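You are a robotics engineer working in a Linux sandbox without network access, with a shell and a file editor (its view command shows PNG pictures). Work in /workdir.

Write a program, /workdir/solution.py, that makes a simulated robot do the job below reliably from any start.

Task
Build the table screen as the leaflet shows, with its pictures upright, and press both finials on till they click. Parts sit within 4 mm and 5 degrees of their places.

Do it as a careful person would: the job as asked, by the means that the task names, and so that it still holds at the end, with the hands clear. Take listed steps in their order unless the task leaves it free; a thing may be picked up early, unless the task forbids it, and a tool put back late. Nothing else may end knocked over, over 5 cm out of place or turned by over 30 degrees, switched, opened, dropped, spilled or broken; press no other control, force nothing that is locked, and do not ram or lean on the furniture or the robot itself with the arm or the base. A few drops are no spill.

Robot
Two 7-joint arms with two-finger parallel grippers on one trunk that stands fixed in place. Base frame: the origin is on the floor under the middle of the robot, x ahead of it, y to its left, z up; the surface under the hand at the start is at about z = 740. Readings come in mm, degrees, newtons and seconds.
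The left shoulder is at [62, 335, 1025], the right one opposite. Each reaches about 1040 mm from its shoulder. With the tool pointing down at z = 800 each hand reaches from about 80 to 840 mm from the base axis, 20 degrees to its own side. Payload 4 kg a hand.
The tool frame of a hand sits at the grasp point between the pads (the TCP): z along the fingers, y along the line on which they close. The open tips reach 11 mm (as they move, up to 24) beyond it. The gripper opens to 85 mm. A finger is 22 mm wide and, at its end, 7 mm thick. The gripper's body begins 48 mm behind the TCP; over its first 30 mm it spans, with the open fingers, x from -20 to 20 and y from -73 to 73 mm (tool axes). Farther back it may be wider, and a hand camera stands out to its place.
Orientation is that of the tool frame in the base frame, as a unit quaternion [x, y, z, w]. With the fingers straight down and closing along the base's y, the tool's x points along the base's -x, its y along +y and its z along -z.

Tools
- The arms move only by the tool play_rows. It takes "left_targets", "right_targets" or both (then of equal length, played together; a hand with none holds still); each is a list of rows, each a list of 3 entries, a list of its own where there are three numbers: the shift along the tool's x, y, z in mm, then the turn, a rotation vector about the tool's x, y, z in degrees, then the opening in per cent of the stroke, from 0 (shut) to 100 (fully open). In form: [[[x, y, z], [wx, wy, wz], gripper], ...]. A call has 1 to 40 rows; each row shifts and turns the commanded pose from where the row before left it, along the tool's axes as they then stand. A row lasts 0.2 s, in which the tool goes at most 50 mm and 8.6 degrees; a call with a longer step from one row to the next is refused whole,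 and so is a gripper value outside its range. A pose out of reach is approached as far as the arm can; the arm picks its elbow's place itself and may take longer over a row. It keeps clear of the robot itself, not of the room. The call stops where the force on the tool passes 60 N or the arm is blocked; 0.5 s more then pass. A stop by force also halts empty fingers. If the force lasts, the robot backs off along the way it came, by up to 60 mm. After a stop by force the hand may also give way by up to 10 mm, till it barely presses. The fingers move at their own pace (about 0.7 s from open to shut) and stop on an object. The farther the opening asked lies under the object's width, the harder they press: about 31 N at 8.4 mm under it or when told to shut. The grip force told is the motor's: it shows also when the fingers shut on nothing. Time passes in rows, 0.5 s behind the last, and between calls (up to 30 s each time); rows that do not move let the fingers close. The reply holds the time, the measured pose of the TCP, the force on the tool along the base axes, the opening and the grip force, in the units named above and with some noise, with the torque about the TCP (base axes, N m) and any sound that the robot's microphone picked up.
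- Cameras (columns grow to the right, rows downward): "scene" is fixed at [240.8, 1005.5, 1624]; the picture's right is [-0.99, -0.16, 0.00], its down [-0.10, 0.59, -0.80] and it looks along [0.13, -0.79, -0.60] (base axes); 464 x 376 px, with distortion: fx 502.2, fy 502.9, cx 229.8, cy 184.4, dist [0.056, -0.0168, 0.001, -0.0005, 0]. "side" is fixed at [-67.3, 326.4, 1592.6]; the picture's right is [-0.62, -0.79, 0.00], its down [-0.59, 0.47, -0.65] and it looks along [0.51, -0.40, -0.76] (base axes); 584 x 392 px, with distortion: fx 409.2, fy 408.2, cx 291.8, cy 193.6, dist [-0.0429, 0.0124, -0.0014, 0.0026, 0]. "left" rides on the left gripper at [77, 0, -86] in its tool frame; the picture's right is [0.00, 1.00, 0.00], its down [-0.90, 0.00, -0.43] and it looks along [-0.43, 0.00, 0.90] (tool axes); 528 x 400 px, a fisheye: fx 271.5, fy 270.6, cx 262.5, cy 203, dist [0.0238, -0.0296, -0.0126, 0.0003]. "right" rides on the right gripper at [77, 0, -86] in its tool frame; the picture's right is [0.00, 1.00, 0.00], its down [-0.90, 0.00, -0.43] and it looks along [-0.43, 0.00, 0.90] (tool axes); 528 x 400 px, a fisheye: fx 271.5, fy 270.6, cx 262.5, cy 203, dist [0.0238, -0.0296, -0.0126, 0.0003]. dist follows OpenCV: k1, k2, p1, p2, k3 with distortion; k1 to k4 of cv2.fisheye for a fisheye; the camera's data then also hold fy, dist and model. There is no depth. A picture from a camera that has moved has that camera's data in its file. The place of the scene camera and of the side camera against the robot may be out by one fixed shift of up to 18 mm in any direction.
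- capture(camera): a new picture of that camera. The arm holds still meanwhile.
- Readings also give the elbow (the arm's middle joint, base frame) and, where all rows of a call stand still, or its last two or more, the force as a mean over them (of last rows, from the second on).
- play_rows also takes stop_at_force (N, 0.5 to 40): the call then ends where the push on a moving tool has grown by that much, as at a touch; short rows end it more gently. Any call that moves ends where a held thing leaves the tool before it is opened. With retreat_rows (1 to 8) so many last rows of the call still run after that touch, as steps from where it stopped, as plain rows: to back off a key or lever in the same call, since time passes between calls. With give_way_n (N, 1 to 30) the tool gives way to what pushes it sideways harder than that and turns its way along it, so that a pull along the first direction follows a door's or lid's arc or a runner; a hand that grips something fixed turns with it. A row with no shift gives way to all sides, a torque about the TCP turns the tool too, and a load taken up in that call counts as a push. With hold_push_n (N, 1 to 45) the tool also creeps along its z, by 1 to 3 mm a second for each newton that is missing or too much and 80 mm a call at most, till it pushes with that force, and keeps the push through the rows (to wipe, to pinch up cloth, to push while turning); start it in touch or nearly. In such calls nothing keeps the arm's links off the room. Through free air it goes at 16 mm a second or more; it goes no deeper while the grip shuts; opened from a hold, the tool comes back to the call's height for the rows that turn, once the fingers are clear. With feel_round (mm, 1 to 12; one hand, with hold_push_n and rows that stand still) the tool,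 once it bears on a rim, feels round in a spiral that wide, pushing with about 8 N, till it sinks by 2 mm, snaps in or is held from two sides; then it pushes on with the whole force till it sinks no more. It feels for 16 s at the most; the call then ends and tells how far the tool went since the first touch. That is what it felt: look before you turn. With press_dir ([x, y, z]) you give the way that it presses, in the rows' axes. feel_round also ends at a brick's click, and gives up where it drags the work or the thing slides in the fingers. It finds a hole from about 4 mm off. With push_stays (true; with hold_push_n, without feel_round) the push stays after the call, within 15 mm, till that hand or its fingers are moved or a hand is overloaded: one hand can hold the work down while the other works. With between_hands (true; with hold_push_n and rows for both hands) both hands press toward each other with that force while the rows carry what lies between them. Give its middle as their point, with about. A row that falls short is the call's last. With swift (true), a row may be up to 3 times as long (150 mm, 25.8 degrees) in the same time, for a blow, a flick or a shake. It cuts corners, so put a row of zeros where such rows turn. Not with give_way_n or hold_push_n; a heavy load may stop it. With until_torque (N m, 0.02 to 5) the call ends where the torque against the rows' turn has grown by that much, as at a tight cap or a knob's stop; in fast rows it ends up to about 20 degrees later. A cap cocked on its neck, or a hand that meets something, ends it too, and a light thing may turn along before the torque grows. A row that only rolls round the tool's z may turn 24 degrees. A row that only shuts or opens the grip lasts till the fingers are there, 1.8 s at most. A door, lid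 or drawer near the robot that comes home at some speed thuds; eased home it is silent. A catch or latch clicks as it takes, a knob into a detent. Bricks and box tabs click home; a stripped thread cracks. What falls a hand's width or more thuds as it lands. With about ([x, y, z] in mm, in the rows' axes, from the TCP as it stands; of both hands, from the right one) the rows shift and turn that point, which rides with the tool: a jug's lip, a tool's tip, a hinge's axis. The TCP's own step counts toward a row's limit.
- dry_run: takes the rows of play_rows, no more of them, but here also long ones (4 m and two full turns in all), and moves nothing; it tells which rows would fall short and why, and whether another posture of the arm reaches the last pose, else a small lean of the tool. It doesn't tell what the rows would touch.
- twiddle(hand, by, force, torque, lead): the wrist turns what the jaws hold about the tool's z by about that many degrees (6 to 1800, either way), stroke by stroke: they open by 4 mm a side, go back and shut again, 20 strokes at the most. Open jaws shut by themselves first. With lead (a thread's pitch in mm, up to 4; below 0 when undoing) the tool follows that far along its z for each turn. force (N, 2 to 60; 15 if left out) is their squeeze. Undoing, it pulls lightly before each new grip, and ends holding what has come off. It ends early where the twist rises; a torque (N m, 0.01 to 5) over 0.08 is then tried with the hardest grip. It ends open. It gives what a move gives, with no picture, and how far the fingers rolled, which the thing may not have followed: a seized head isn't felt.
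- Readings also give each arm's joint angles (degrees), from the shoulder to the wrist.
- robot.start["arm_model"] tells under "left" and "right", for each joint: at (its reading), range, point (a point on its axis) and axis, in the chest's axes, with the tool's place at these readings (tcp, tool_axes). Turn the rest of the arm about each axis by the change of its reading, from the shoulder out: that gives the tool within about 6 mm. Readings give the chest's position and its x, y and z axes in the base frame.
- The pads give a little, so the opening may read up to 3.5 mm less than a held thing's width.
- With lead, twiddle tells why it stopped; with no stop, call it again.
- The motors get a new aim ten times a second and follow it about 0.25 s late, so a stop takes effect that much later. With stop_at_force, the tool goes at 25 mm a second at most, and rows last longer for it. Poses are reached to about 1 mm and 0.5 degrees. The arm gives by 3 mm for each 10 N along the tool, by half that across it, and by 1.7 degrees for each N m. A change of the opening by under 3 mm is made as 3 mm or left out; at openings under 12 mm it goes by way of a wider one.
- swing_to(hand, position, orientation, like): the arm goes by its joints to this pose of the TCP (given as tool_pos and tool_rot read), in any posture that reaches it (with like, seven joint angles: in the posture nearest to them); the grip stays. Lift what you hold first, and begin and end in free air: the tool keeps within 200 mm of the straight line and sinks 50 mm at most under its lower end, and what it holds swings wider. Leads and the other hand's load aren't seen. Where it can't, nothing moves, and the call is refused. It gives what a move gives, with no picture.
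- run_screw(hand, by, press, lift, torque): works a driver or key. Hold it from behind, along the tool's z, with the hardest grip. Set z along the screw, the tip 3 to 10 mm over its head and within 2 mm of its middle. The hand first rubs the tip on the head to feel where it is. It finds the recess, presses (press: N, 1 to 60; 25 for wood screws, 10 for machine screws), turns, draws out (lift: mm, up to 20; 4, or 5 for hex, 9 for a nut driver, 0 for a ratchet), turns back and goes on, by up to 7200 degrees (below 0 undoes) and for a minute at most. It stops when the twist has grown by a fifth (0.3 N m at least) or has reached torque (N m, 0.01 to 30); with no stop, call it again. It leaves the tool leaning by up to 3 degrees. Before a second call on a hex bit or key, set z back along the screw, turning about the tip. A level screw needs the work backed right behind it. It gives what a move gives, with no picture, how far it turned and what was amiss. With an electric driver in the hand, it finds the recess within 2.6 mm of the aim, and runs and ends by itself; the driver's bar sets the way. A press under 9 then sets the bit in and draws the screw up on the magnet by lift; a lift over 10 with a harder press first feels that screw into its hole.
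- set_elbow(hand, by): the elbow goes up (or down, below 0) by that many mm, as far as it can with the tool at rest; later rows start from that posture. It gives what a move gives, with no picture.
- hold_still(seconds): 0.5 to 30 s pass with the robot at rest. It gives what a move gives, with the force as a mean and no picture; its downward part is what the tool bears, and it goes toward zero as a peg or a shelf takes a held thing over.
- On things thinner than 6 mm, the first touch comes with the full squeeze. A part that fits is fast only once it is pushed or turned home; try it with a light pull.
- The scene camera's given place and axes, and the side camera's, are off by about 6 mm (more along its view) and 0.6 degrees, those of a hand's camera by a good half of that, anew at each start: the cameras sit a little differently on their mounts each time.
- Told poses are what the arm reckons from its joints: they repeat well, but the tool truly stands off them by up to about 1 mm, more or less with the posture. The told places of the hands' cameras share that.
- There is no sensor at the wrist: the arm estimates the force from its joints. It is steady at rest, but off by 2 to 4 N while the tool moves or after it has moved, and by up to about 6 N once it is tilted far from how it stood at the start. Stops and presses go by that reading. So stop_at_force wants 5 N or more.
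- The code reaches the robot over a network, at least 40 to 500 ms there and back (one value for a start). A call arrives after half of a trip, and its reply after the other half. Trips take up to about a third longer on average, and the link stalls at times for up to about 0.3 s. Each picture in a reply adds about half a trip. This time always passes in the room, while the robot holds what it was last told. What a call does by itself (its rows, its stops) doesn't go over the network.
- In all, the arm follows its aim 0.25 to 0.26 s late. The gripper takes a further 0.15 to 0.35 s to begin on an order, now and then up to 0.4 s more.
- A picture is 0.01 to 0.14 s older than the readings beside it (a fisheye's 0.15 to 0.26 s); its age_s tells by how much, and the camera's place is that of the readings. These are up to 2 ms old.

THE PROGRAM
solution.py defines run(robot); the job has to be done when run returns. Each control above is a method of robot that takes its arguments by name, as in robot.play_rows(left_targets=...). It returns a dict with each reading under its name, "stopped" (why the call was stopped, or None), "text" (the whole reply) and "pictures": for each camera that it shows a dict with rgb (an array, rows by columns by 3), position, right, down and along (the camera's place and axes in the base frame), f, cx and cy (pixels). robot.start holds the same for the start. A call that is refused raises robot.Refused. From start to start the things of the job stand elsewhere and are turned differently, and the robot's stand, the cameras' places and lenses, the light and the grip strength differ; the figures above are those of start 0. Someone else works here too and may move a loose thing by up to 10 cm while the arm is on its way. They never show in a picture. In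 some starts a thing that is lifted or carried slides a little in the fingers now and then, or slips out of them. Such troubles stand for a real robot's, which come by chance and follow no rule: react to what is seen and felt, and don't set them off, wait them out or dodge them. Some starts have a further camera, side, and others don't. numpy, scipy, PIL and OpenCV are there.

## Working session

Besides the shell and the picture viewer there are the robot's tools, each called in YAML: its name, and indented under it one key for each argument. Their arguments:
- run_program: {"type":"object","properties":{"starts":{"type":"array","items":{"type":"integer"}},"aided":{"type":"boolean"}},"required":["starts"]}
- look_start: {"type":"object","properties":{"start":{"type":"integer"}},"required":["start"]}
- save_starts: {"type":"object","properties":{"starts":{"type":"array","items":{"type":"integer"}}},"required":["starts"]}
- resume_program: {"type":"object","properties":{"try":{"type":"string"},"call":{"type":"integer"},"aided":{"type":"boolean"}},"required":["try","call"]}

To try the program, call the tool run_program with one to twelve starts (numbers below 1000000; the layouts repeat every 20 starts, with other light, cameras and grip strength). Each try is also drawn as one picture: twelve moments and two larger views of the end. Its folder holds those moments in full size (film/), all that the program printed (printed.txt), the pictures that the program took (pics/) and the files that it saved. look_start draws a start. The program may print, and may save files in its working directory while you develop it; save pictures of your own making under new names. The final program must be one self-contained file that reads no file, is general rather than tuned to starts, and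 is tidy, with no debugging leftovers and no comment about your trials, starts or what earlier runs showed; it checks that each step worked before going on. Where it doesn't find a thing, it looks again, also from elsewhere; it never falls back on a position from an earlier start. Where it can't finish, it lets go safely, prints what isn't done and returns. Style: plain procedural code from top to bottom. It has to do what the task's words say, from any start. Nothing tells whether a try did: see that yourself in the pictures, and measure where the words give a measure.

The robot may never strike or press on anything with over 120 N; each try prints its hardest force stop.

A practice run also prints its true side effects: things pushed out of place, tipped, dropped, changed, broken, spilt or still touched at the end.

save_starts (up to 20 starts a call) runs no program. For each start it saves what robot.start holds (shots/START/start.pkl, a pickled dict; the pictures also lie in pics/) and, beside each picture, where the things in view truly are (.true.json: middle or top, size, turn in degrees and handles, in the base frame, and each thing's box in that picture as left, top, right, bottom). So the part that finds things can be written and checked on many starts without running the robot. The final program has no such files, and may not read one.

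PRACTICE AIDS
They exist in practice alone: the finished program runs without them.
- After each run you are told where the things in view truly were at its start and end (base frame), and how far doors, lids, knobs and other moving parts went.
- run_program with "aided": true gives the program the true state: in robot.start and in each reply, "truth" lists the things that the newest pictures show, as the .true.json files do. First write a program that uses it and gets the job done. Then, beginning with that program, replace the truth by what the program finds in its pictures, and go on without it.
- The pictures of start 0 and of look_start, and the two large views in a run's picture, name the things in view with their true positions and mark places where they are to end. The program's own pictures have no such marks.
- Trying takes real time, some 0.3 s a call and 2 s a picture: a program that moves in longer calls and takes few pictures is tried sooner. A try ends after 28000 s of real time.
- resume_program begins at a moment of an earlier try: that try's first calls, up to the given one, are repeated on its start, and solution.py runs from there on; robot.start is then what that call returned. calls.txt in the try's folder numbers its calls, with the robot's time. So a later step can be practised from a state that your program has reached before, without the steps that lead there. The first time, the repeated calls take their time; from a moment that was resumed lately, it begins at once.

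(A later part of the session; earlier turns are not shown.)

View /workdir/runs/036_start168/film.png

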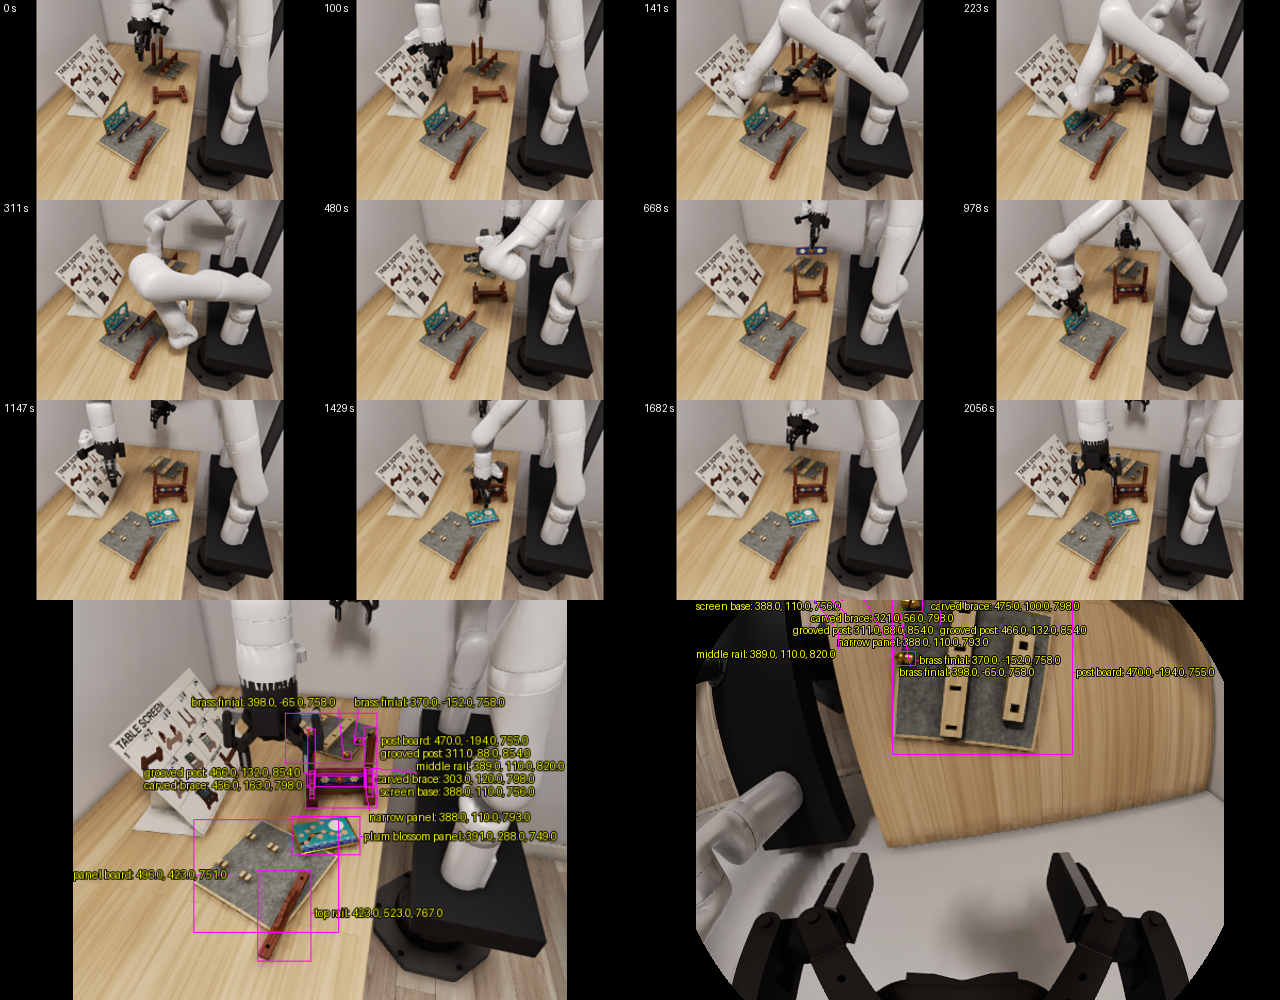

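```bash
cd /workdir; cat src/[a-z]_*.py > solution.py; python3 -m py_compile solution.py; awk 'length>120' solution.py | wc -l; cp solution.py /tmp/solution_037.py; rm -rf /tmp/src_037; cp -r src /tmp/src_037
```

```text
0
```

run_program:
  starts: [204,205,206,207,208,209,210,211,212,213,214,215]

```text
start 204: the program ran to its end; ended at 1435 s after 776 calls; force stops 0; side effects: none; picture: runs/037_start204/film.png
truly, at the start (base frame, mm): screen base middle [479.0, 102.0, 756.0], turned -102.0 degrees; carved brace middle [468.0, -188.0, 789.0], turned -88.0 degrees; carved brace middle [470.0, -250.0, 789.0], turned -88.0 degrees; carved brace middle [473.0, -312.0, 789.0], turned -88.0 degrees; carved brace middle [475.0, -374.0, 789.0], turned -88.0 degrees; grooved post middle [558.0, -228.0, 851.0], turned -178.0 degrees; grooved post middle [562.0, -328.0, 851.0], turned -178.0 degrees; narrow panel middle [506.0, 415.0, 769.0], turned -88.0 degrees; middle rail middle [456.0, 330.0, 756.0], turned -84.0 degrees; plum blossom panel middle [575.0, 417.0, 801.0], turned -88.0 degrees; top rail middle [381.0, 411.0, 767.0], turned -88.0 degrees; brass finial middle [619.0, -214.0, 751.0], turned -37.0 degrees; brass finial middle [385.0, -249.0, 758.0], turned -8.0 degrees; post board middle [490.0, -280.0, 755.0], turned -88.0 degrees; panel board middle [481.0, 414.0, 751.0], turned -88.0 degrees
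truly, at the end (base frame, mm): screen base middle [479.0, 102.0, 756.0], turned -101.0 degrees; carved brace middle [462.0, 187.0, 798.0], turned 78.0 degrees; carved brace middle [495.0, 17.0, 798.0], turned -101.0 degrees; carved brace middle [430.0, 31.0, 798.0], turned 79.0 degrees; carved brace middle [527.0, 174.0, 798.0], turned -102.0 degrees; grooved post middle [463.0, 24.0, 854.0], turned 79.0 degrees; grooved post middle [495.0, 181.0, 854.0], turned -102.0 degrees; narrow panel middle [479.0, 102.0, 793.0], turned -101.0 degrees; middle rail middle [478.0, 102.0, 820.0], turned -101.0 degrees; plum blossom panel middle [479.0, 103.0, 879.0], turned -101.0 degrees; top rail middle [479.0, 102.0, 951.0], turned 79.0 degrees; brass finial middle [495.0, 184.0, 960.0], turned -139.0 degrees; brass finial middle [462.0, 21.0, 960.0], turned -95.0 degrees; panel board middle [480.0, 414.0, 751.0], turned -88.0 degrees; post board middle [490.0, -280.0, 755.0], turned -88.0 degrees
Trying again: the brace slipped out of the right hand
The screen is built.

start 205: the program ran to its end; ended at 1143 s after 676 calls; force stops 0; side effects: none; picture: runs/037_start205/film.png
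truly, at the start (base frame, mm): screen base middle [498.0, 10.0, 756.0], turned 15.0 degrees; carved brace middle [486.0, -240.0, 789.0], turned -97.0 degrees; carved brace middle [478.0, -302.0, 789.0], turned -97.0 degrees; carved brace middle [470.0, -363.0, 789.0], turned -97.0 degrees; carved brace middle [463.0, -425.0, 789.0], turned -97.0 degrees; grooved post middle [568.0, -294.0, 851.0], turned 173.0 degrees; grooved post middle [556.0, -393.0, 851.0], turned 173.0 degrees; narrow panel middle [509.0, 379.0, 769.0], turned -86.0 degrees; middle rail middle [450.0, 422.0, 756.0], turned 71.0 degrees; plum blossom panel middle [579.0, 384.0, 801.0], turned -86.0 degrees; top rail middle [385.0, 242.0, 765.0], turned 12.0 degrees; brass finial middle [648.0, -315.0, 749.0], turned -168.0 degrees; brass finial middle [515.0, -379.0, 758.0], turned 146.0 degrees; post board middle [492.0, -335.0, 755.0], turned -97.0 degrees; screen leaflet middle [799.0, -32.0, 873.0], turned -74.0 degrees
truly, at the end (base frame, mm): screen base middle [499.0, 10.0, 756.0], turned 15.0 degrees; carved brace middle [430.0, -43.0, 798.0], turned -165.0 degrees; carved brace middle [413.0, 21.0, 798.0], turned 15.0 degrees; carved brace middle [584.0, -2.0, 798.0], turned -165.0 degrees; carved brace middle [567.0, 62.0, 798.0], turned 15.0 degrees; grooved post middle [421.0, -11.0, 854.0], turned 15.0 degrees; grooved post middle [576.0, 30.0, 854.0], turned -165.0 degrees; narrow panel middle [499.0, 10.0, 793.0], turned 15.0 degrees; middle rail middle [499.0, 10.0, 820.0], turned -165.0 degrees; plum blossom panel middle [499.0, 10.0, 879.0], turned -165.0 degrees; top rail middle [499.0, 10.0, 951.0], turned 15.0 degrees; brass finial middle [418.0, -12.0, 960.0],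 turned 130.0 degrees; brass finial middle [579.0, 31.0, 960.0], turned -98.0 degrees; post board middle [492.0, -335.0, 755.0], turned -97.0 degrees; panel board middle [484.0, 377.0, 751.0], turned -86.0 degrees
truly, parts that move: red gift box front wall turns from 90 (shut) to 0 (open) degrees: -0 at the start, -0 to -0 on the way, -0 at the end
Trying again: the post has slid in the fingers
The screen is built.

start 206: the program ran to its end; ended at 1175 s after 685 calls; force stops 0; side effects: none; picture: runs/037_start206/film.png
truly, at the start (base frame, mm): screen base middle [404.0, 25.0, 756.0], turned 56.0 degrees; carved brace middle [427.0, -177.0, 789.0], turned -90.0 degrees; carved brace middle [427.0, -239.0, 789.0], turned -90.0 degrees; carved brace middle [427.0, -301.0, 789.0], turned -90.0 degrees; carved brace middle [427.0, -363.0, 789.0], turned -90.0 degrees; grooved post middle [515.0, -220.0, 851.0], turned -180.0 degrees; grooved post middle [515.0, -320.0, 851.0], turned -180.0 degrees; narrow panel middle [454.0, 327.0, 769.0], turned -83.0 degrees; middle rail middle [391.0, 336.0, 756.0], turned -98.0 degrees; plum blossom panel middle [524.0, 335.0, 801.0], turned -83.0 degrees; top rail middle [310.0, 422.0, 767.0], turned -112.0 degrees; brass finial middle [311.0, -292.0, 749.0], turned 76.0 degrees; brass finial middle [389.0, -326.0, 758.0], turned 121.0 degrees; screen leaflet middle [766.0, 27.0, 873.0], turned -104.0 degrees; post board middle [445.0, -270.0, 755.0], turned -90.0 degrees; panel board middle [430.0, 324.0, 751.0], turned -83.0 degrees
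truly, at the end (base frame, mm): screen base middle [403.0, 25.0, 756.0], turned 56.0 degrees; carved brace middle [387.0, -60.0, 798.0], turned -124.0 degrees; carved brace middle [331.0, -23.0, 798.0], turned 56.0 degrees; carved brace middle [475.0, 73.0, 798.0], turned -123.0 degrees; carved brace middle [420.0, 110.0, 798.0], turned 56.0 degrees; grooved post middle [359.0, -42.0, 854.0], turned 56.0 degrees; grooved post middle [448.0, 92.0, 854.0], turned -123.0 degrees; narrow panel middle [404.0, 25.0, 793.0], turned -124.0 degrees; middle rail middle [404.0, 25.0, 820.0], turned -124.0 degrees; plum blossom panel middle [404.0, 25.0, 879.0], turned -124.0 degrees; top rail middle [403.0, 25.0, 951.0], turned -123.0 degrees; brass finial middle [357.0, -45.0, 960.0], turned -56.0 degrees; brass finial middle [450.0, 94.0, 960.0], turned -85.0 degrees; post board middle [445.0, -270.0, 755.0], turned -90.0 degrees; panel board middle [429.0, 324.0, 751.0], turned -83.0 degrees
The screen is built.

start 207: the program ran to its end; ended at 1237 s after 725 calls; force stops 0; side effects: none; picture: runs/037_start207/film.png
truly, at the start (base frame, mm): screen base middle [438.0, -20.0, 756.0], turned -63.0 degrees; carved brace middle [477.0, -227.0, 789.0], turned -90.0 degrees; carved brace middle [477.0, -289.0, 789.0], turned -90.0 degrees; carved brace middle [477.0, -351.0, 789.0], turned -90.0 degrees; carved brace middle [477.0, -413.0, 789.0], turned -90.0 degrees; grooved post middle [565.0, -270.0, 851.0], turned -180.0 degrees; grooved post middle [565.0, -370.0, 851.0], turned -180.0 degrees; narrow panel middle [515.0, 345.0, 769.0], turned -100.0 degrees; middle rail middle [456.0, 356.0, 756.0], turned -100.0 degrees; plum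 blossom panel middle [584.0, 333.0, 801.0], turned -100.0 degrees; top rail middle [411.0, 319.0, 767.0], turned -104.0 degrees; brass finial middle [376.0, -362.0, 758.0], turned -86.0 degrees; brass finial middle [559.0, -211.0, 758.0], turned -28.0 degrees; post board middle [495.0, -320.0, 755.0], turned -90.0 degrees; panel board middle [491.0, 350.0, 751.0], turned -100.0 degrees; screen leaflet middle [794.0, -97.0, 873.0], turned -72.0 degrees
truly, at the end (base frame, mm): screen base middle [438.0, -20.0, 756.0], turned -63.0 degrees; carved brace middle [503.0, -76.0, 798.0], turned -63.0 degrees; carved brace middle [444.0, -106.0, 798.0], turned 117.0 degrees; carved brace middle [431.0, 67.0, 798.0], turned -63.0 degrees; carved brace middle [372.0, 37.0, 798.0], turned 117.0 degrees; grooved post middle [474.0, -91.0, 855.0], turned 117.0 degrees; grooved post middle [402.0, 51.0, 855.0], turned -63.0 degrees; narrow panel middle [437.0, -19.0, 793.0], turned -63.0 degrees; middle rail middle [438.0, -20.0, 820.0], turned -63.0 degrees; plum blossom panel middle [438.0, -20.0, 879.0], turned 117.0 degrees; top rail middle [438.0, -20.0, 951.0], turned 117.0 degrees; brass finial middle [475.0, -94.0, 960.0], turned -101.0 degrees; brass finial middle [400.0, 54.0, 960.0], turned 93.0 degrees; post board middle [495.0, -320.0, 755.0], turned -90.0 degrees; panel board middle [491.0, 350.0, 751.0], turned -100.0 degrees
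The screen is built.

start 208: the program ran to its end; ended at 878 s after 455 calls; force stops 0; side effects: none; picture: runs/037_start208/film.png
truly, at the start (base frame, mm): screen base middle [389.0, 112.0, 756.0], turned 16.0 degrees; carved brace middle [478.0, -99.0, 789.0], turned -106.0 degrees; carved brace middle [461.0, -159.0, 789.0], turned -106.0 degrees; carved brace middle [443.0, -218.0, 789.0], turned -106.0 degrees; carved brace middle [426.0, -278.0, 789.0], turned -106.0 degrees; grooved post middle [551.0, -165.0, 851.0], turned 164.0 degrees; grooved post middle [523.0, -261.0, 851.0], turned 164.0 degrees; narrow panel middle [520.0, 414.0, 769.0], turned -109.0 degrees; middle rail middle [460.0, 326.0, 756.0], turned 71.0 degrees; plum blossom panel middle [586.0, 391.0, 801.0], turned -109.0 degrees; top rail middle [423.0, 523.0, 767.0], turned -98.0 degrees; brass finial middle [371.0, -149.0, 758.0], turned 161.0 degrees; brass finial middle [397.0, -68.0, 758.0], turned -31.0 degrees; post board middle [470.0, -194.0, 755.0], turned -106.0 degrees; panel board middle [497.0, 423.0, 751.0], turned -109.0 degrees; screen leaflet middle [806.0, 157.0, 873.0], turned -85.0 degrees
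truly, at the end (base frame, mm): screen base middle [377.0, 205.0, 756.0], turned -43.0 degrees; carved brace middle [296.0, 235.0, 798.0], turned 137.0 degrees; carved brace middle [341.0, 284.0, 798.0], turned -43.0 degrees; carved brace middle [416.0, 127.0, 799.0], turned 137.0 degrees; carved brace middle [458.0, 175.0, 798.0], turned -43.0 degrees; grooved post middle [561.0, 145.0, 750.0], turned 10.0 degrees; grooved post middle [217.0, 110.0, 859.0], turned 26.0 degrees; narrow panel middle [520.0, 414.0, 769.0], turned -109.0 degrees; middle rail middle [460.0, 326.0, 756.0], turned 71.0 degrees; plum blossom panel middle [586.0, 391.0, 801.0], turned -109.0 degrees; top rail middle [423.0, 523.0, 767.0], turned -98.0 degrees; brass finial middle [363.0, -449.0, 749.0], turned 84.0 degrees; brass finial middle [315.0, -147.0, 749.0], turned 100.0 degrees; panel board middle [497.0, 423.0, 751.0], turned -109.0 degrees
Trying again: the base is not where it was
Trying again: the base is not where it was
Trying again: the base is not where it was
Trying again: the right hand did not arrive: stopped in row 7 (right hand): the force on the tool changed by as much as was asked; the commanded pose now lies on the row's line, as far along as the tool got
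Trying again: the base is not where it was
Trying again: the base is not where it was
Trying again: the base is not to be seen
Trying again: the base is not to be seen
Trying again: the base is not to be seen
Trying again: the base is not to be seen
Not done: post, post, narrow panel, middle rail, plum panel, top rail, finial, finial

start 209: the program ran to its end; ended at 1247 s after 721 calls; force stops 0; side effects: none; picture: runs/037_start209/film.png
truly, at the start (base frame, mm): screen base middle [503.0, 25.0, 756.0], turned -83.0 degrees; carved brace middle [449.0, -180.0, 789.0], turned -99.0 degrees; carved brace middle [439.0, -241.0, 789.0], turned -99.0 degrees; carved brace middle [428.0, -302.0, 789.0], turned -99.0 degrees; carved brace middle [418.0, -363.0, 789.0], turned -99.0 degrees; grooved post middle [529.0, -237.0, 851.0], turned 171.0 degrees; grooved post middle [513.0, -335.0, 851.0], turned 171.0 degrees; narrow panel middle [507.0, 388.0, 769.0], turned -106.0 degrees; middle rail middle [449.0, 405.0, 756.0], turned -106.0 degrees; plum blossom panel middle [574.0, 369.0, 801.0], turned -106.0 degrees; top rail middle [387.0, 424.0, 767.0], turned -106.0 degrees; brass finial middle [603.0, -344.0, 749.0], turned 153.0 degrees; brass finial middle [368.0, -427.0, 749.0], turned 79.0 degrees; post board middle [452.0, -274.0, 755.0], turned -99.0 degrees; screen leaflet middle [771.0, 96.0, 873.0], turned -86.0 degrees; panel board middle [483.0, 395.0, 751.0], turned -106.0 degrees
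truly, at the end (base frame, mm): screen base middle [503.0, 25.0, 756.0], turned -83.0 degrees; carved brace middle [545.0, -50.0, 798.0], turned -83.0 degrees; carved brace middle [479.0, -58.0, 798.0], turned 97.0 degrees; carved brace middle [526.0, 108.0, 798.0], turned -83.0 degrees; carved brace middle [460.0, 100.0, 798.0], turned 97.0 degrees; grooved post middle [512.0, -54.0, 854.0], turned 97.0 degrees; grooved post middle [493.0, 105.0, 854.0], turned -83.0 degrees; narrow panel middle [503.0, 25.0, 793.0], turned -83.0 degrees; middle rail middle [503.0, 26.0, 820.0], turned -83.0 degrees; plum blossom panel middle [503.0, 26.0, 879.0], turned -83.0 degrees; top rail middle [502.0, 25.0, 951.0], turned -83.0 degrees; brass finial middle [493.0, 108.0, 960.0], turned -58.0 degrees; brass finial middle [513.0, -58.0, 960.0], turned 29.0 degrees; panel board middle [483.0, 395.0, 751.0], turned -106.0 degrees; post board middle [452.0, -274.0, 755.0], turned -99.0 degrees
Trying again: the right hand has no clear way
Trying again: the right hand has no clear way
Trying again: the right hand has no clear way
The screen is built.

start 210: the program ran to its end; ended at 1049 s after 631 calls; force stops 0; side effects: none; picture: runs/037_start210/film.png
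truly, at the start (base frame, mm): screen base middle [442.0, -91.0, 756.0], turned -101.0 degrees; carved brace middle [399.0, -255.0, 789.0], turned -85.0 degrees; carved brace middle [404.0, -317.0, 789.0], turned -85.0 degrees; carved brace middle [409.0, -379.0, 789.0], turned -85.0 degrees; carved brace middle [414.0, -441.0, 789.0], turned -85.0 degrees; grooved post middle [491.0, -291.0, 851.0], turned -175.0 degrees; grooved post middle [499.0, -391.0, 851.0], turned -175.0 degrees; narrow panel middle [454.0, 305.0, 769.0], turned -70.0 degrees; middle rail middle [370.0, 361.0, 756.0], turned 138.0 degrees; plum blossom panel middle [520.0, 329.0, 801.0], turned -70.0 degrees; top rail middle [337.0, 261.0, 767.0], turned -70.0 degrees; brass finial middle [454.0, -408.0, 758.0], turned -15.0 degrees; brass finial middle [503.0, -445.0, 758.0], turned -149.0 degrees; screen leaflet middle [723.0, -56.0, 873.0], turned -84.0 degrees; post board middle [425.0, -346.0, 755.0], turned -85.0 degrees; panel board middle [431.0, 296.0, 751.0], turned -70.0 degrees
truly, at the end (base frame, mm): screen base middle [443.0, -91.0, 756.0], turned -101.0 degrees; carved brace middle [460.0, -176.0, 798.0], turned -101.0 degrees; carved brace middle [395.0, -164.0, 798.0], turned 79.0 degrees; carved brace middle [491.0, -19.0, 798.0], turned -100.0 degrees; carved brace middle [426.0, -6.0, 798.0], turned 79.0 degrees; grooved post middle [428.0, -170.0, 855.0], turned 79.0 degrees; grooved post middle [458.0, -13.0, 855.0], turned -102.0 degrees; narrow panel middle [443.0, -92.0, 793.0], turned -101.0 degrees; middle rail middle [443.0, -91.0, 820.0], turned -101.0 degrees; plum blossom panel middle [443.0, -91.0, 879.0], turned -101.0 degrees; top rail middle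 [443.0, -92.0, 951.0], turned -101.0 degrees; brass finial middle [459.0, -10.0, 960.0], turned 159.0 degrees; brass finial middle [427.0, -173.0, 960.0], turned -79.0 degrees; post board middle [425.0, -346.0, 755.0], turned -85.0 degrees; panel board middle [431.0, 296.0, 751.0], turned -70.0 degrees
The screen is built.

start 211: the program ran to its end; ended at 1148 s after 676 calls; force stops 0; side effects: none; picture: runs/037_start211/film.png
truly, at the start (base frame, mm): screen base middle [464.0, 44.0, 756.0], turned 15.0 degrees; carved brace middle [458.0, -187.0, 789.0], turned -84.0 degrees; carved brace middle [464.0, -249.0, 789.0], turned -84.0 degrees; carved brace middle [471.0, -310.0, 789.0], turned -84.0 degrees; carved brace middle [477.0, -372.0, 789.0], turned -84.0 degrees; grooved post middle [550.0, -220.0, 851.0], turned -174.0 degrees; grooved post middle [560.0, -320.0, 851.0], turned -174.0 degrees; narrow panel middle [515.0, 333.0, 769.0], turned -101.0 degrees; middle rail middle [456.0, 345.0, 756.0], turned -101.0 degrees; plum blossom panel middle [584.0, 320.0, 801.0], turned -101.0 degrees; top rail middle [389.0, 390.0, 767.0], turned -101.0 degrees; brass finial middle [495.0, -94.0, 749.0], turned -67.0 degrees; brass finial middle [601.0, -336.0, 758.0], turned 81.0 degrees; post board middle [486.0, -277.0, 755.0], turned -84.0 degrees; panel board middle [491.0, 338.0, 751.0], turned -101.0 degrees
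truly, at the end (base frame, mm): screen base middle [463.0, 45.0, 756.0], turned 15.0 degrees; carved brace middle [395.0, -8.0, 798.0], turned -165.0 degrees; carved brace middle [377.0, 56.0, 798.0], turned 15.0 degrees; carved brace middle [549.0, 34.0, 798.0], turned -165.0 degrees; carved brace middle [532.0, 98.0, 798.0], turned 15.0 degrees; grooved post middle [386.0, 24.0, 855.0], turned 15.0 degrees; grooved post middle [540.0, 66.0, 855.0], turned -165.0 degrees; narrow panel middle [464.0, 46.0, 793.0], turned 15.0 degrees; middle rail middle [463.0, 45.0, 820.0], turned 15.0 degrees; plum blossom panel middle [463.0, 45.0, 879.0], turned -165.0 degrees; top rail middle [463.0, 45.0, 951.0], turned -165.0 degrees; brass finial middle [383.0, 23.0, 960.0], turned -98.0 degrees; brass finial middle [544.0, 67.0, 960.0], turned -112.0 degrees; post board middle [486.0, -277.0, 755.0], turned -84.0 degrees; panel board middle [491.0, 338.0, 751.0], turned -101.0 degrees
The screen is built.

start 212: the program ran to its end; ended at 1468 s after 816 calls; force stops 0; side effects: none; picture: runs/037_start212/film.png
truly, at the start (base frame, mm): screen base middle [454.0, 5.0, 756.0], turned -30.0 degrees; carved brace middle [527.0, -227.0, 789.0], turned -90.0 degrees; carved brace middle [527.0, -289.0, 789.0], turned -90.0 degrees; carved brace middle [527.0, -351.0, 789.0], turned -90.0 degrees; carved brace middle [527.0, -413.0, 789.0], turned -90.0 degrees; grooved post middle [615.0, -270.0, 851.0], turned -180.0 degrees; grooved post middle [615.0, -370.0, 851.0], turned -180.0 degrees; narrow panel middle [571.0, 288.0, 769.0], turned -91.0 degrees; middle rail middle [511.0, 289.0, 756.0], turned -91.0 degrees; plum blossom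 panel middle [641.0, 287.0, 801.0], turned -91.0 degrees; top rail middle [382.0, 231.0, 751.0], turned 97.0 degrees; brass finial middle [444.0, -208.0, 758.0], turned 165.0 degrees; brass finial middle [411.0, -426.0, 749.0], turned 118.0 degrees; post board middle [545.0, -320.0, 755.0], turned -90.0 degrees
truly, at the end (base frame, mm): screen base middle [455.0, 6.0, 756.0], turned -31.0 degrees; carved brace middle [541.0, -6.0, 798.0], turned -30.0 degrees; carved brace middle [507.0, -63.0, 798.0], turned 150.0 degrees; carved brace middle [403.0, 75.0, 798.0], turned -31.0 degrees; carved brace middle [369.0, 18.0, 798.0], turned 150.0 degrees; grooved post middle [524.0, -35.0, 854.0], turned 150.0 degrees; grooved post middle [386.0, 47.0, 854.0], turned -31.0 degrees; narrow panel middle [455.0, 6.0, 793.0], turned -31.0 degrees; middle rail middle [455.0, 6.0, 820.0], turned 149.0 degrees; plum blossom panel middle [455.0, 6.0, 879.0], turned 149.0 degrees; top rail middle [455.0, 6.0, 951.0], turned -31.0 degrees; brass finial middle [527.0, -37.0, 960.0], turned -130.0 degrees; brass finial middle [383.0, 49.0, 960.0], turned -113.0 degrees; post board middle [545.0, -320.0, 755.0], turned -90.0 degrees; panel board middle [546.0, 288.0, 751.0], turned -91.0 degrees
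The screen is built.

start 213: the program ran to its end; ended at 1458 s after 745 calls; force stops 0; side effects: none; picture: runs/037_start213/film.png
truly, at the start (base frame, mm): screen base middle [442.0, 96.0, 756.0], turned -39.0 degrees; carved brace middle [433.0, -177.0, 789.0], turned -94.0 degrees; carved brace middle [429.0, -239.0, 789.0], turned -94.0 degrees; carved brace middle [424.0, -301.0, 789.0], turned -94.0 degrees; carved brace middle [420.0, -363.0, 789.0], turned -94.0 degrees; grooved post middle [518.0, -226.0, 851.0], turned 176.0 degrees; grooved post middle [511.0, -326.0, 851.0], turned 176.0 degrees; narrow panel middle [467.0, 394.0, 769.0], turned -109.0 degrees; middle rail middle [511.0, 484.0, 756.0], turned 163.0 degrees; plum blossom panel middle [533.0, 371.0, 801.0], turned -109.0 degrees; top rail middle [314.0, 456.0, 764.0], turned -123.0 degrees; brass finial middle [317.0, -175.0, 749.0], turned -116.0 degrees; brass finial middle [521.0, -185.0, 758.0], turned 109.0 degrees; post board middle [445.0, -271.0, 755.0], turned -94.0 degrees; screen leaflet middle [778.0, 90.0, 873.0], turned -83.0 degrees; panel board middle [444.0, 402.0, 751.0], turned -109.0 degrees
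truly, at the end (base frame, mm): screen base middle [443.0, 97.0, 756.0], turned -39.0 degrees; carved brace middle [526.0, 72.0, 798.0], turned -39.0 degrees; carved brace middle [484.0, 20.0, 798.0], turned 141.0 degrees; carved brace middle [402.0, 173.0, 798.0], turned -39.0 degrees; carved brace middle [360.0, 122.0, 798.0], turned 141.0 degrees; grooved post middle [505.0, 46.0, 854.0], turned 141.0 degrees; grooved post middle [381.0, 148.0, 854.0], turned -39.0 degrees; narrow panel middle [444.0, 97.0, 793.0], turned -39.0 degrees; middle rail middle [443.0, 97.0, 820.0], turned -39.0 degrees; plum blossom panel middle [443.0, 97.0, 879.0], turned 141.0 degrees; top rail middle [443.0, 97.0, 951.0], turned 140.0 degrees; brass finial middle [508.0, 44.0, 960.0], turned -78.0 degrees; brass finial middle [378.0, 150.0, 960.0], turned -76.0 degrees; panel board middle [444.0, 402.0, 751.0], turned -109.0 degrees; post board middle [445.0, -271.0, 755.0], turned -94.0 degrees
Trying again: there is no way to take the middle rail
The screen is built.

start 214: the program ran to its end; ended at 1351 s after 659 calls; force stops 0; side effects: none; picture: runs/037_start214/film.png
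truly, at the start (base frame, mm): screen base middle [525.0, 57.0, 756.0], turned 49.0 degrees; carved brace middle [527.0, -177.0, 789.0], turned -90.0 degrees; carved brace middle [527.0, -239.0, 789.0], turned -90.0 degrees; carved brace middle [527.0, -301.0, 789.0], turned -90.0 degrees; carved brace middle [527.0, -363.0, 789.0], turned -90.0 degrees; grooved post middle [615.0, -220.0, 851.0], turned -180.0 degrees; grooved post middle [615.0, -320.0, 851.0], turned -180.0 degrees; narrow panel middle [565.0, 354.0, 769.0], turned -88.0 degrees; middle rail middle [481.0, 425.0, 756.0], turned 137.0 degrees; plum blossom panel middle [635.0, 356.0, 801.0], turned -88.0 degrees; top rail middle [544.0, 226.0, 765.0], turned -168.0 degrees; brass finial middle [594.0, -405.0, 749.0], turned -122.0 degrees; brass finial middle [452.0, -376.0, 758.0], turned -80.0 degrees; post board middle [545.0, -270.0, 755.0], turned -90.0 degrees; panel board middle [540.0, 354.0, 751.0], turned -88.0 degrees; screen leaflet middle [878.0, -44.0, 873.0], turned -90.0 degrees
truly, at the end (base frame, mm): screen base middle [524.0, 58.0, 756.0], turned 49.0 degrees; carved brace middle [497.0, -24.0, 798.0], turned -131.0 degrees; carved brace middle [447.0, 19.0, 798.0], turned 49.0 degrees; carved brace middle [601.0, 96.0, 798.0], turned -131.0 degrees; carved brace middle [551.0, 140.0, 798.0], turned 49.0 degrees; grooved post middle [472.0, -3.0, 854.0], turned 49.0 degrees; grooved post middle [577.0, 118.0, 854.0], turned -130.0 degrees; narrow panel middle [524.0, 57.0, 793.0], turned -131.0 degrees; middle rail middle [524.0, 58.0, 820.0], turned 49.0 degrees; plum blossom panel middle [525.0, 58.0, 879.0], turned -131.0 degrees; top rail middle [525.0, 58.0, 951.0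], turned -131.0 degrees; brass finial middle [579.0, 121.0, 960.0], turned -139.0 degrees; brass finial middle [469.0, -5.0, 960.0], turned -125.0 degrees; panel board middle [540.0, 354.0, 751.0], turned -88.0 degrees; post board middle [545.0, -270.0, 755.0], turned -90.0 degrees
The screen is built.

start 215: the program ran to its end; ended at 1227 s after 644 calls; force stops 0; side effects: none; picture: runs/037_start215/film.png
truly, at the start (base frame, mm): screen base middle [453.0, 18.0, 756.0], turned -49.0 degrees; carved brace middle [413.0, -195.0, 789.0], turned -95.0 degrees; carved brace middle [407.0, -257.0, 789.0], turned -95.0 degrees; carved brace middle [402.0, -318.0, 789.0], turned -95.0 degrees; carved brace middle [396.0, -380.0, 789.0], turned -95.0 degrees; grooved post middle [497.0, -245.0, 851.0], turned 175.0 degrees; grooved post middle [488.0, -345.0, 851.0], turned 175.0 degrees; narrow panel middle [469.0, 418.0, 769.0], turned -112.0 degrees; middle rail middle [423.0, 371.0, 756.0], turned -111.0 degrees; plum blossom panel middle [534.0, 392.0, 801.0], turned -112.0 degrees; top rail middle [313.0, 417.0, 767.0], turned -117.0 degrees; brass finial middle [459.0, -224.0, 758.0], turned 67.0 degrees; brass finial middle [336.0, -119.0, 749.0], turned -127.0 degrees; post board middle [423.0, -289.0, 755.0], turned -95.0 degrees; screen leaflet middle [743.0, 60.0, 873.0], turned -83.0 degrees; panel board middle [446.0, 428.0, 751.0], turned -112.0 degrees
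truly, at the end (base frame, mm): screen base middle [453.0, 18.0, 756.0], turned -49.0 degrees; carved brace middle [530.0, -20.0, 798.0], turned -49.0 degrees; carved brace middle [481.0, -63.0, 798.0], turned 132.0 degrees; carved brace middle [425.0, 100.0, 798.0], turned -48.0 degrees; carved brace middle [375.0, 56.0, 798.0], turned 131.0 degrees; grooved post middle [506.0, -41.0, 855.0], turned 131.0 degrees; grooved post middle [400.0, 78.0, 855.0], turned -48.0 degrees; narrow panel middle [453.0, 18.0, 793.0], turned -48.0 degrees; middle rail middle [453.0, 19.0, 820.0], turned 131.0 degrees; plum blossom panel middle [452.0, 18.0, 879.0], turned 131.0 degrees; top rail middle [453.0, 18.0, 951.0], turned -48.0 degrees; brass finial middle [398.0, 81.0, 960.0], turned 97.0 degrees; brass finial middle [508.0, -44.0, 960.0], turned 33.0 degrees; panel board middle [446.0, 428.0, 751.0], turned -112.0 degrees; post board middle [423.0, -289.0, 755.0], turned -95.0 degrees
The screen is built.
```

View /workdir/runs/037_start208/film.png

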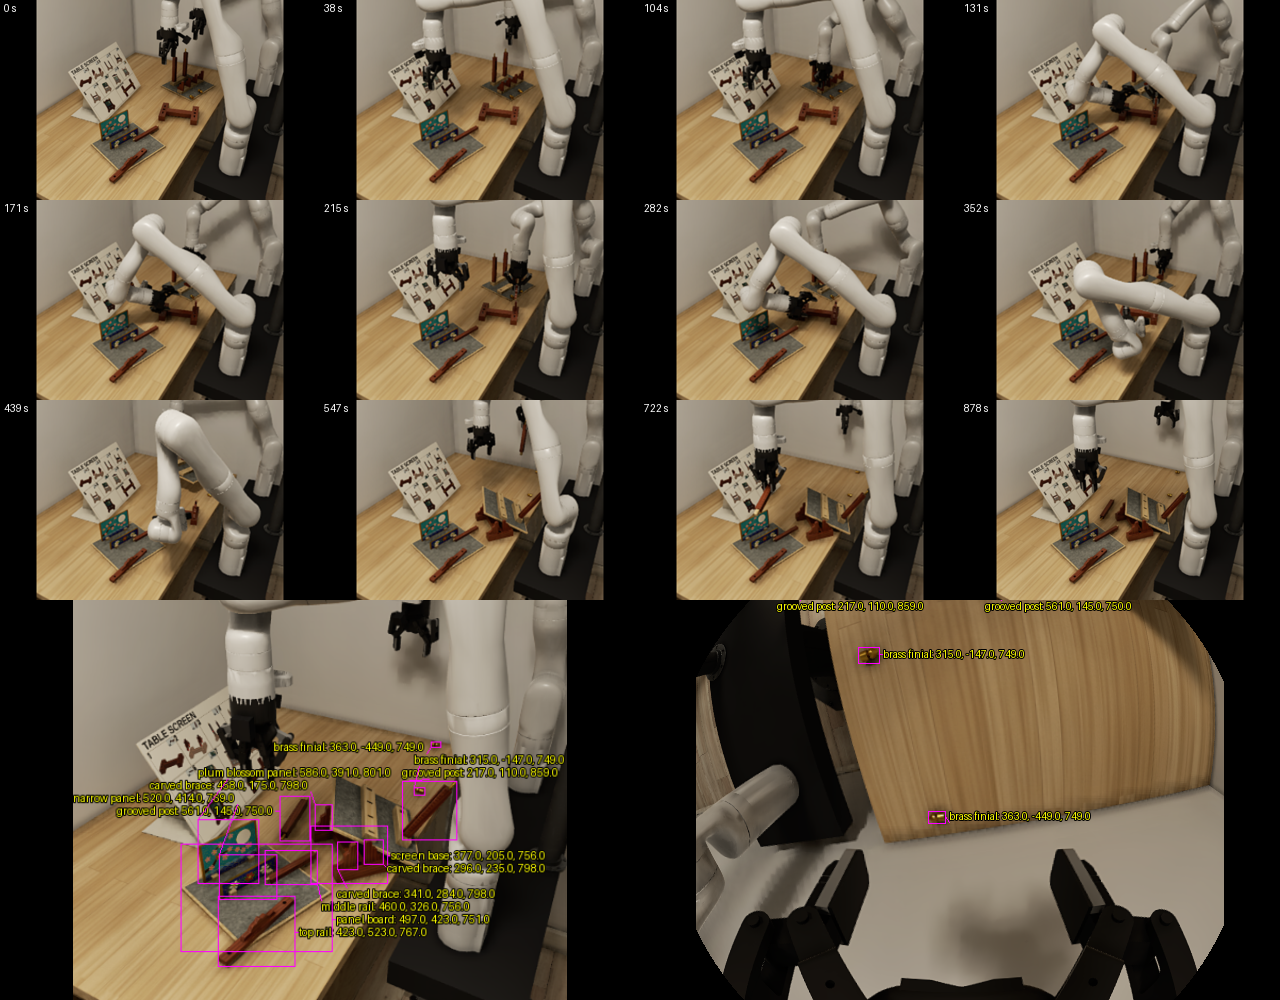

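```bash
cd /workdir; ls runs/037_start208 runs/037_start208/film; ls runs/037_start208/pics | wc -l; cut -c1-170 runs/037_start208/calls.txt | sed -n '1,12p'; grep -n -i "stop\|heard\|leant\|refus" runs/037_start208/calls.txt | cut -c1-220 | head -40
```

```text
runs/037_start208:
calls.txt
film
film.png
pics
printed.txt
solution.py

runs/037_start208/film:
00_0s.png
01_38s.png
02_104s.png
03_131s.png
04_171s.png
05_215s.png
06_282s.png
07_352s.png
08_439s.png
09_547s.png
10_722s.png
11_878s.png
178
1 0.9 s play_rows
2 2.4 s play_rows
3 3.6 s hold_still
4 3.8 s capture
5 7.4 s swing_to
6 8.5 s hold_still
7 8.7 s capture
8 19.2 s swing_to
9 20.4 s hold_still
10 20.6 s capture
11 23.5 s swing_to
12 24.7 s hold_still
```

```bash
cd /workdir; awk '$2>385 && $2<560' runs/037_start208/calls.txt | tr '\n' ';' | sed 's/play_rows/p/g; s/swing_to/s/g; s/hold_still/h/g; s/capture/C/g; s/ s / /g'; echo; ls runs/037_start208/pics | grep png | tr '\n' ' '; sed -n 180,331p src/e_grasping.py
```

```text
210 395.0 s;211 396.2 h;212 396.4 C;213 396.7 C;214 398.1 p;215 401.0 p;216 402.2 h;217 402.4 C;218 402.6 C;219 404.1 p;220 406.4 p;221 407.5 h;222 407.7 C;223 408.0 C;224 410.4 p;225 411.5 h;226 411.7 C;227 412.0 C;228 413.6 p;229 414.7 p;230 416.0 p;231 417.5 p;232 420.8 p;233 422.0 h;234 422.2 C;235 422.4 C;236 424.4 p;237 426.8 s;238 427.9 h;239 428.1 C;240 429.1 p;241 431.2 p;242 433.3 p;243 434.8 p;244 437.9 p;245 439.4 p;246 440.9 s;247 442.4 s;248 443.9 s;249 445.4 s;250 446.8 s;251 448.3 s;252 449.8 s;253 451.3 s;254 452.8 s;255 454.3 s;256 455.8 s;257 457.3 s;258 458.8 s;259 460.2 s;260 461.8 s;261 463.2 s;262 464.1 p;263 474.3 s;264 475.5 h;265 475.7 C;266 475.9 C;267 478.2 p;268 479.3 p;269 480.5 h;270 480.6 C;271 480.9 C;272 483.1 p;273 484.2 p;274 485.3 h;275 485.5 C;276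 485.8 C;277 490.0 s;278 491.7 s;279 493.2 s;280 494.8 s;281 496.3 s;282 497.8 s;283 499.4 s;284 500.9 s;285 502.5 s;286 504.0 s;287 505.5 s;288 507.0 s;289 508.6 s;290 510.1 s;291 511.6 s;292 513.2 s;293 514.7 s;294 515.6 p;295 519.4 s;296 520.6 h;297 520.8 C;298 537.0 s;299 538.1 h;300 538.3 C;301 546.3 s;302 547.5 h;303 547.7 C;304 550.7 s;305 551.9 h;306 552.0 C;307 555.9 s;308 557.7 s;309 559.6 s;
000_left.png 000_right.png 000_scene.png 000_side.png 004_left.png 008_left.png 012_left.png 016_left.png 020_right.png 026_right.png 030_right.png 033_right.png 040_right.png 062_right.png 063_left.png 068_right.png 069_left.png 073_right.png 074_left.png 082_right.png 083_left.png 096_right.png 129_right.png 130_left.png 135_right.png 136_left.png 140_right.png 141_left.png 148_right.png 149_left.png 158_right.png 196_right.png 197_left.png 201_right.png 202_left.png 206_right.png 207_left.png 215_right.png 216_left.png 222_right.png 244_right.png 245_left.png 249_right.png 250_left.png 254_right.png 255_left.png 258_right.png 259_left.png 267_right.png 268_left.png 272_right.png 300_right.png 301_left.png 305_right.png 306_left.png 310_right.png 311_left.png 334_left.png 337_left.png 341_left.png 344_left.png 357_right.png 358_left.png 362_right.png 363_left.png 385_left.png 386_right.png 389_left.png 390_right.png 410_left.png 411_right.png 416_left.png 417_right.png 427_right.png 431_right.png 434_right.png 437_right.png 441_right.png 445_right.png 448_right.png 451_right.png 455_right.png 459_right.png 462_right.png 465_right.png 469_right.png 473_right.png 476_right.png 479_right.png 

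def tell_apart(item, views):
    """The best fit of a part near where it was, with all the ways round tried that look nearly the same."""
    kind, middle = item["kind"], shift(*item["shape"]["middle"])
    found = find_loose(kind, views, [item["pose"]], around(item, 130))
    fits = [best_match(kind, views, [found["pose"] @ middle @ other @ inverse(middle)])
            for other in NEARLY_ALIKE.get(kind, [turn()]) if found]
    return max(filter(None, fits), default=None,
               key=lambda one: one["share"] + 0.1 * mark_shows(one, views) + 0.05 * one["pose"][2, 2])


def viewpoints(item):
    """Hands with three poses each from which they see a loose part close below them, best along its length."""
    middle, others, form = middle_of(item), things_about(item), item["shape"]
    lengthwise = heading(item["pose"][:3, form["half"].argmax()])
    heights = [height for height in (75, 120, 190, 280) if height > form["radius"]]
    for height, hand, yaw in product(heights, hands_for(item), (0, 180, 45, -135, -45, 135, 90, -90)):
        above = tool_at(*middle + height * UP, lengthwise + yaw)
        poses = [above] + [above @ shift(-50, side * (40 + 0.4 * height)) for side in SIDES]
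        eyes = [(pose @ inverse(arms[hand]["fingers"]))[:3, 3] for pose in poses]
        sights = (cast(eye, unit(middle - eye)[None], others)[0][0] - np.linalg.norm(middle - eye) for eye in eyes)
        if (clearance_along(hand, poses + line(*poses[1:], 3), scene) > 20 and strain(hand, poses, others) < 4
                and min(sights) > -10):
            yield hand, poses


def look_around(robot, item):
    """Finds a loose part anew from three sides, with no trust in how it was thought to lie."""
    hand, poses = next(viewpoints(item), (None, None))
    if hand is None:
        return
    reach(robot, hand, poses[0], poses[1:])
    views = []
    for pose in poses:
        go(robot, hand, pose)
        views += look(robot, hand)
    if find_again(item, lambda: tell_apart(item, views))[0] == np.inf:
        raise Trouble(f"the {item['kind']} is no longer where it was")


def stop_pressing(robot, hand):
    if arms[hand]["lag"] > 2:
        move(robot, hand, where(hand), 4)


def let_go(robot, hand, opening=None, rise=0):
    """Opens a little, rises if asked to, and draws back along the fingers."""
    arm = arms[hand]
    arm["held"] = None
    stop_pressing(robot, hand)
    set_opening(robot, hand, opening or min(85.0, arm["width"] + 12))
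    go(robot, hand, shift(z=rise) @ aimed(hand), 4)
    move(robot, hand, aimed(hand) @ shift(z=-STAND_OFF), 8, stop_at_force=10)


def close_on(robot, hand, item, grasp, pose):
    """Goes in, shuts the fingers and checks the width that they hold."""
    arm, opening = arms[hand], arms[hand]["opening"]
    widest = grasp["width"] + 2.5 + 0.3 * gap(item["pose"] @ grasp["pose"], pose)[1]
    try:
        go(robot, hand, pose @ shift(z=-20), 8, stop_at_force=10)
        go(robot, hand, pose, 3, stop_at_force=8)
        set_opening(robot, hand, 0)
        if not (4 if grasp["rough"] else grasp["width"] - 3.5) < arm["width"] < widest:
            raise Trouble(f"the {hand} hand holds {arm['width']:.0f} mm, which is not the {item['kind']}")
    except Trouble:
        failed_holds.append(pose)
        let_go(robot, hand, opening)
        raise
    arm["held"], arm["grip"], arm["first grip"] = item, inverse(grasp["pose"]), inverse(grasp["pose"])


def in_rack(item):
    return any(kind == item["kind"] and gap(item["pose"], board["pose"] @ slot)[0] < 10 and item["pose"][2, 2] > 0.99
               for board in scene for kind, slot in RACKS.get(board["kind"], ()))


def pick_up(robot, item, choose):
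    """Takes a part with the hand and the grasp that choose() gives, chosen anew if it lies otherwise than thought.

    Two looks from three sides that agree count for more than the last one over the fingertips."""
    kind, unsure, sightings = item["kind"], not in_rack(item), []
    for _ in range(5):
        if unsure:
            look_around(robot, item)
            sightings.append(item["pose"])
        hand, grasp, opening = choose()
        pose = grasp_pose(item, grasp)
        set_opening(robot, hand, opening)
        failed_holds.append(pose)
        reach(robot, hand, way_in(pose)[-1], [pose, shift(z=55) @ pose])
        failed_holds.pop()
        racked = in_rack(item)
        distance, angle = look_closely(robot, hand, item)
        unsure = distance > 8 or angle > 15
        if unsure and racked:
            raise Trouble(f"the {kind} is no longer where it was")
        if unsure and sightings and count_near(sightings[-1], sightings) > 1:
            item["pose"], unsure = sightings[-1], False
        room = not unsure and room_to_take(hand, item, grasp)
        if room:
            pose = grasp_pose(item, grasp)
            if room[0] < opening:
                set_opening(robot, hand, room[0])
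            go(robot, hand, pose @ shift(z=10 - STAND_OFF), 10)
            sag = lowest_point(item) - lowest_point(dict(item, pose=pose @ inverse(grasp["pose"])))
            close_on(robot, hand, item, grasp, pose)
            if move(robot, hand, shift(z=55 + max(0, sag)) @ pose, 5, stop_at_force=20)["stopped"]:
                move(robot, hand, pose, 2, stop_at_force=6)
                let_go(robot, hand, opening)
                raise Trouble(f"the {kind} did not come up with the hand")
            return hand, grasp
    raise Trouble(f"the {kind} could not be made out")


def places_to_lay(hand):
    """Poses, the nearest first, in which the hand rests its part on a level spot with room around.
    The hand keeps its slant if it points down well enough, so that the part lies as it lay before."""
    arm, others, now = arms[hand], things_about(arms[hand]["held"]), where(hand)
    attitude = shift(*-now[:3, 3]) @ now if now[2, 2] < -0.7 else tool_at(0, 0, 0, heading(-now[:3, 0]))
    part = carry(attitude @ arm["grip"], arm["held"]["shape"]["points"][::4])
    fingers = carry(attitude, np.vstack([hand_shape(round(arm["width"] + more))["corners"] for more in (0, 12)]))
    height = max(0.3 - part[:, 2].min(), 1 - fingers[:, 2].min())
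    spots = grid(np.arange(400, 660, 40), np.arange(-480, 500, 40), TABLE).reshape(-1, 3)
    for spot, yaw in product(spots[np.argsort(np.linalg.norm(spots - now[:3, 3], axis=1))], (0, 90, 180, -90)):
        place, eye = shift(*spot) @ turn(z=yaw), spot + 1e5 * UP
        ground = carry(place, part * [1, 1, 0])[:, None] + grid((-30, 0, 30), (-30, 0, 30), 0).reshape(-1, 3)
        levels = eye[2] - TABLE - cast(eye, unit(ground.reshape(-1, 3) - eye), others)[0]
        pose = place @ shift(z=levels.max() + height) @ attitude
        if (np.ptp(levels) < 1 and levels.max() < BOARD + 1
                and clearance(hand_at(pose, arm["width"] + 12), others) > 0.5
                and open_above(shift(z=15) @ pose, arm["width"] + 12, others)
                and reachable(hand, way_in(pose)[::-4], others)):
            yield pose


def lay_down(robot, hand, suits):
    """Lays the held part down, if possible at a place that suits."""
    item, grip = arms[hand]["held"], arms[hand]["grip"]
    held_at = item["pose"]
    places = list(islice(places_to_lay(hand), 40))
    if not places:
        raise Trouble(f"there is no room to lay the {item['kind']} down")
    for pose in places + places[:1]:
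        item["pose"] = pose @ grip
        if suits():
            break
    item["pose"] = held_at
    reach(robot, hand, shift(z=45) @ pose, [pose])
    move(robot, hand, pose, 3, stop_at_force=8)
    let_go(robot, hand)
```

```bash
cd /workdir; python3 -c "
from PIL import Image
P='runs/037_start208/'
fs=['pics/267_right.png','pics/272_right.png','pics/300_right.png','pics/301_left.png']
W=Image.new('RGB',(1056,1176))
for i,f in enumerate(fs): W.paste(Image.open(P+f).convert('RGB'),(i%2*528,i//2*400))
W.paste(Image.open(P+'film/08_439s.png').convert('RGB'),(0,800)); W.paste(Image.open(P+'film/09_547s.png').convert('RGB'),(528,800))
W.save('v/a.png')"; cat runs/037_start208/pics/272_right.json | head -c 600; cat tools/resume.py
```

```text
{"position": [571.0, -91.1, 1077.0], "right": [0.9672, -0.2539, 0.0018], "down": [-0.23, -0.8733, 0.4296], "along": [-0.1075, -0.4159, -0.9031], "f": 271.5, "cx": 262.5, "cy": 203.0, "fy": 270.6, "dist": [0.0238, -0.0296, -0.0126, 0.0003], "model": "fisheye", "age_s": 0.188}"""resume.py RUN CALL [extra.py]: solution.py that restores the last snapshot at or before CALL"""
import sys,pickle,base64,subprocess
S=pickle.load(open('runs/'+sys.argv[1]+'/snaps.pkl','rb'))
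c=int(sys.argv[2]); s=[x for x in S if x[1]<=c][-1]
print('snapshot',s[0],s[1],[a if not hasattr(a,'shape') else 'arr' for a in s[2] if not isinstance(a,(list,dict))])
st=s[3]
txt=(open(sys.argv[3]).read() if len(sys.argv)>3 else '')+"\n_RESUME=%r\n"%base64.b64encode(pickle.dumps(st)).decode()
open('/tmp/extra.py','w').write(txt)
subprocess.run(['tools/build.sh','/tmp/extra.py'])
```

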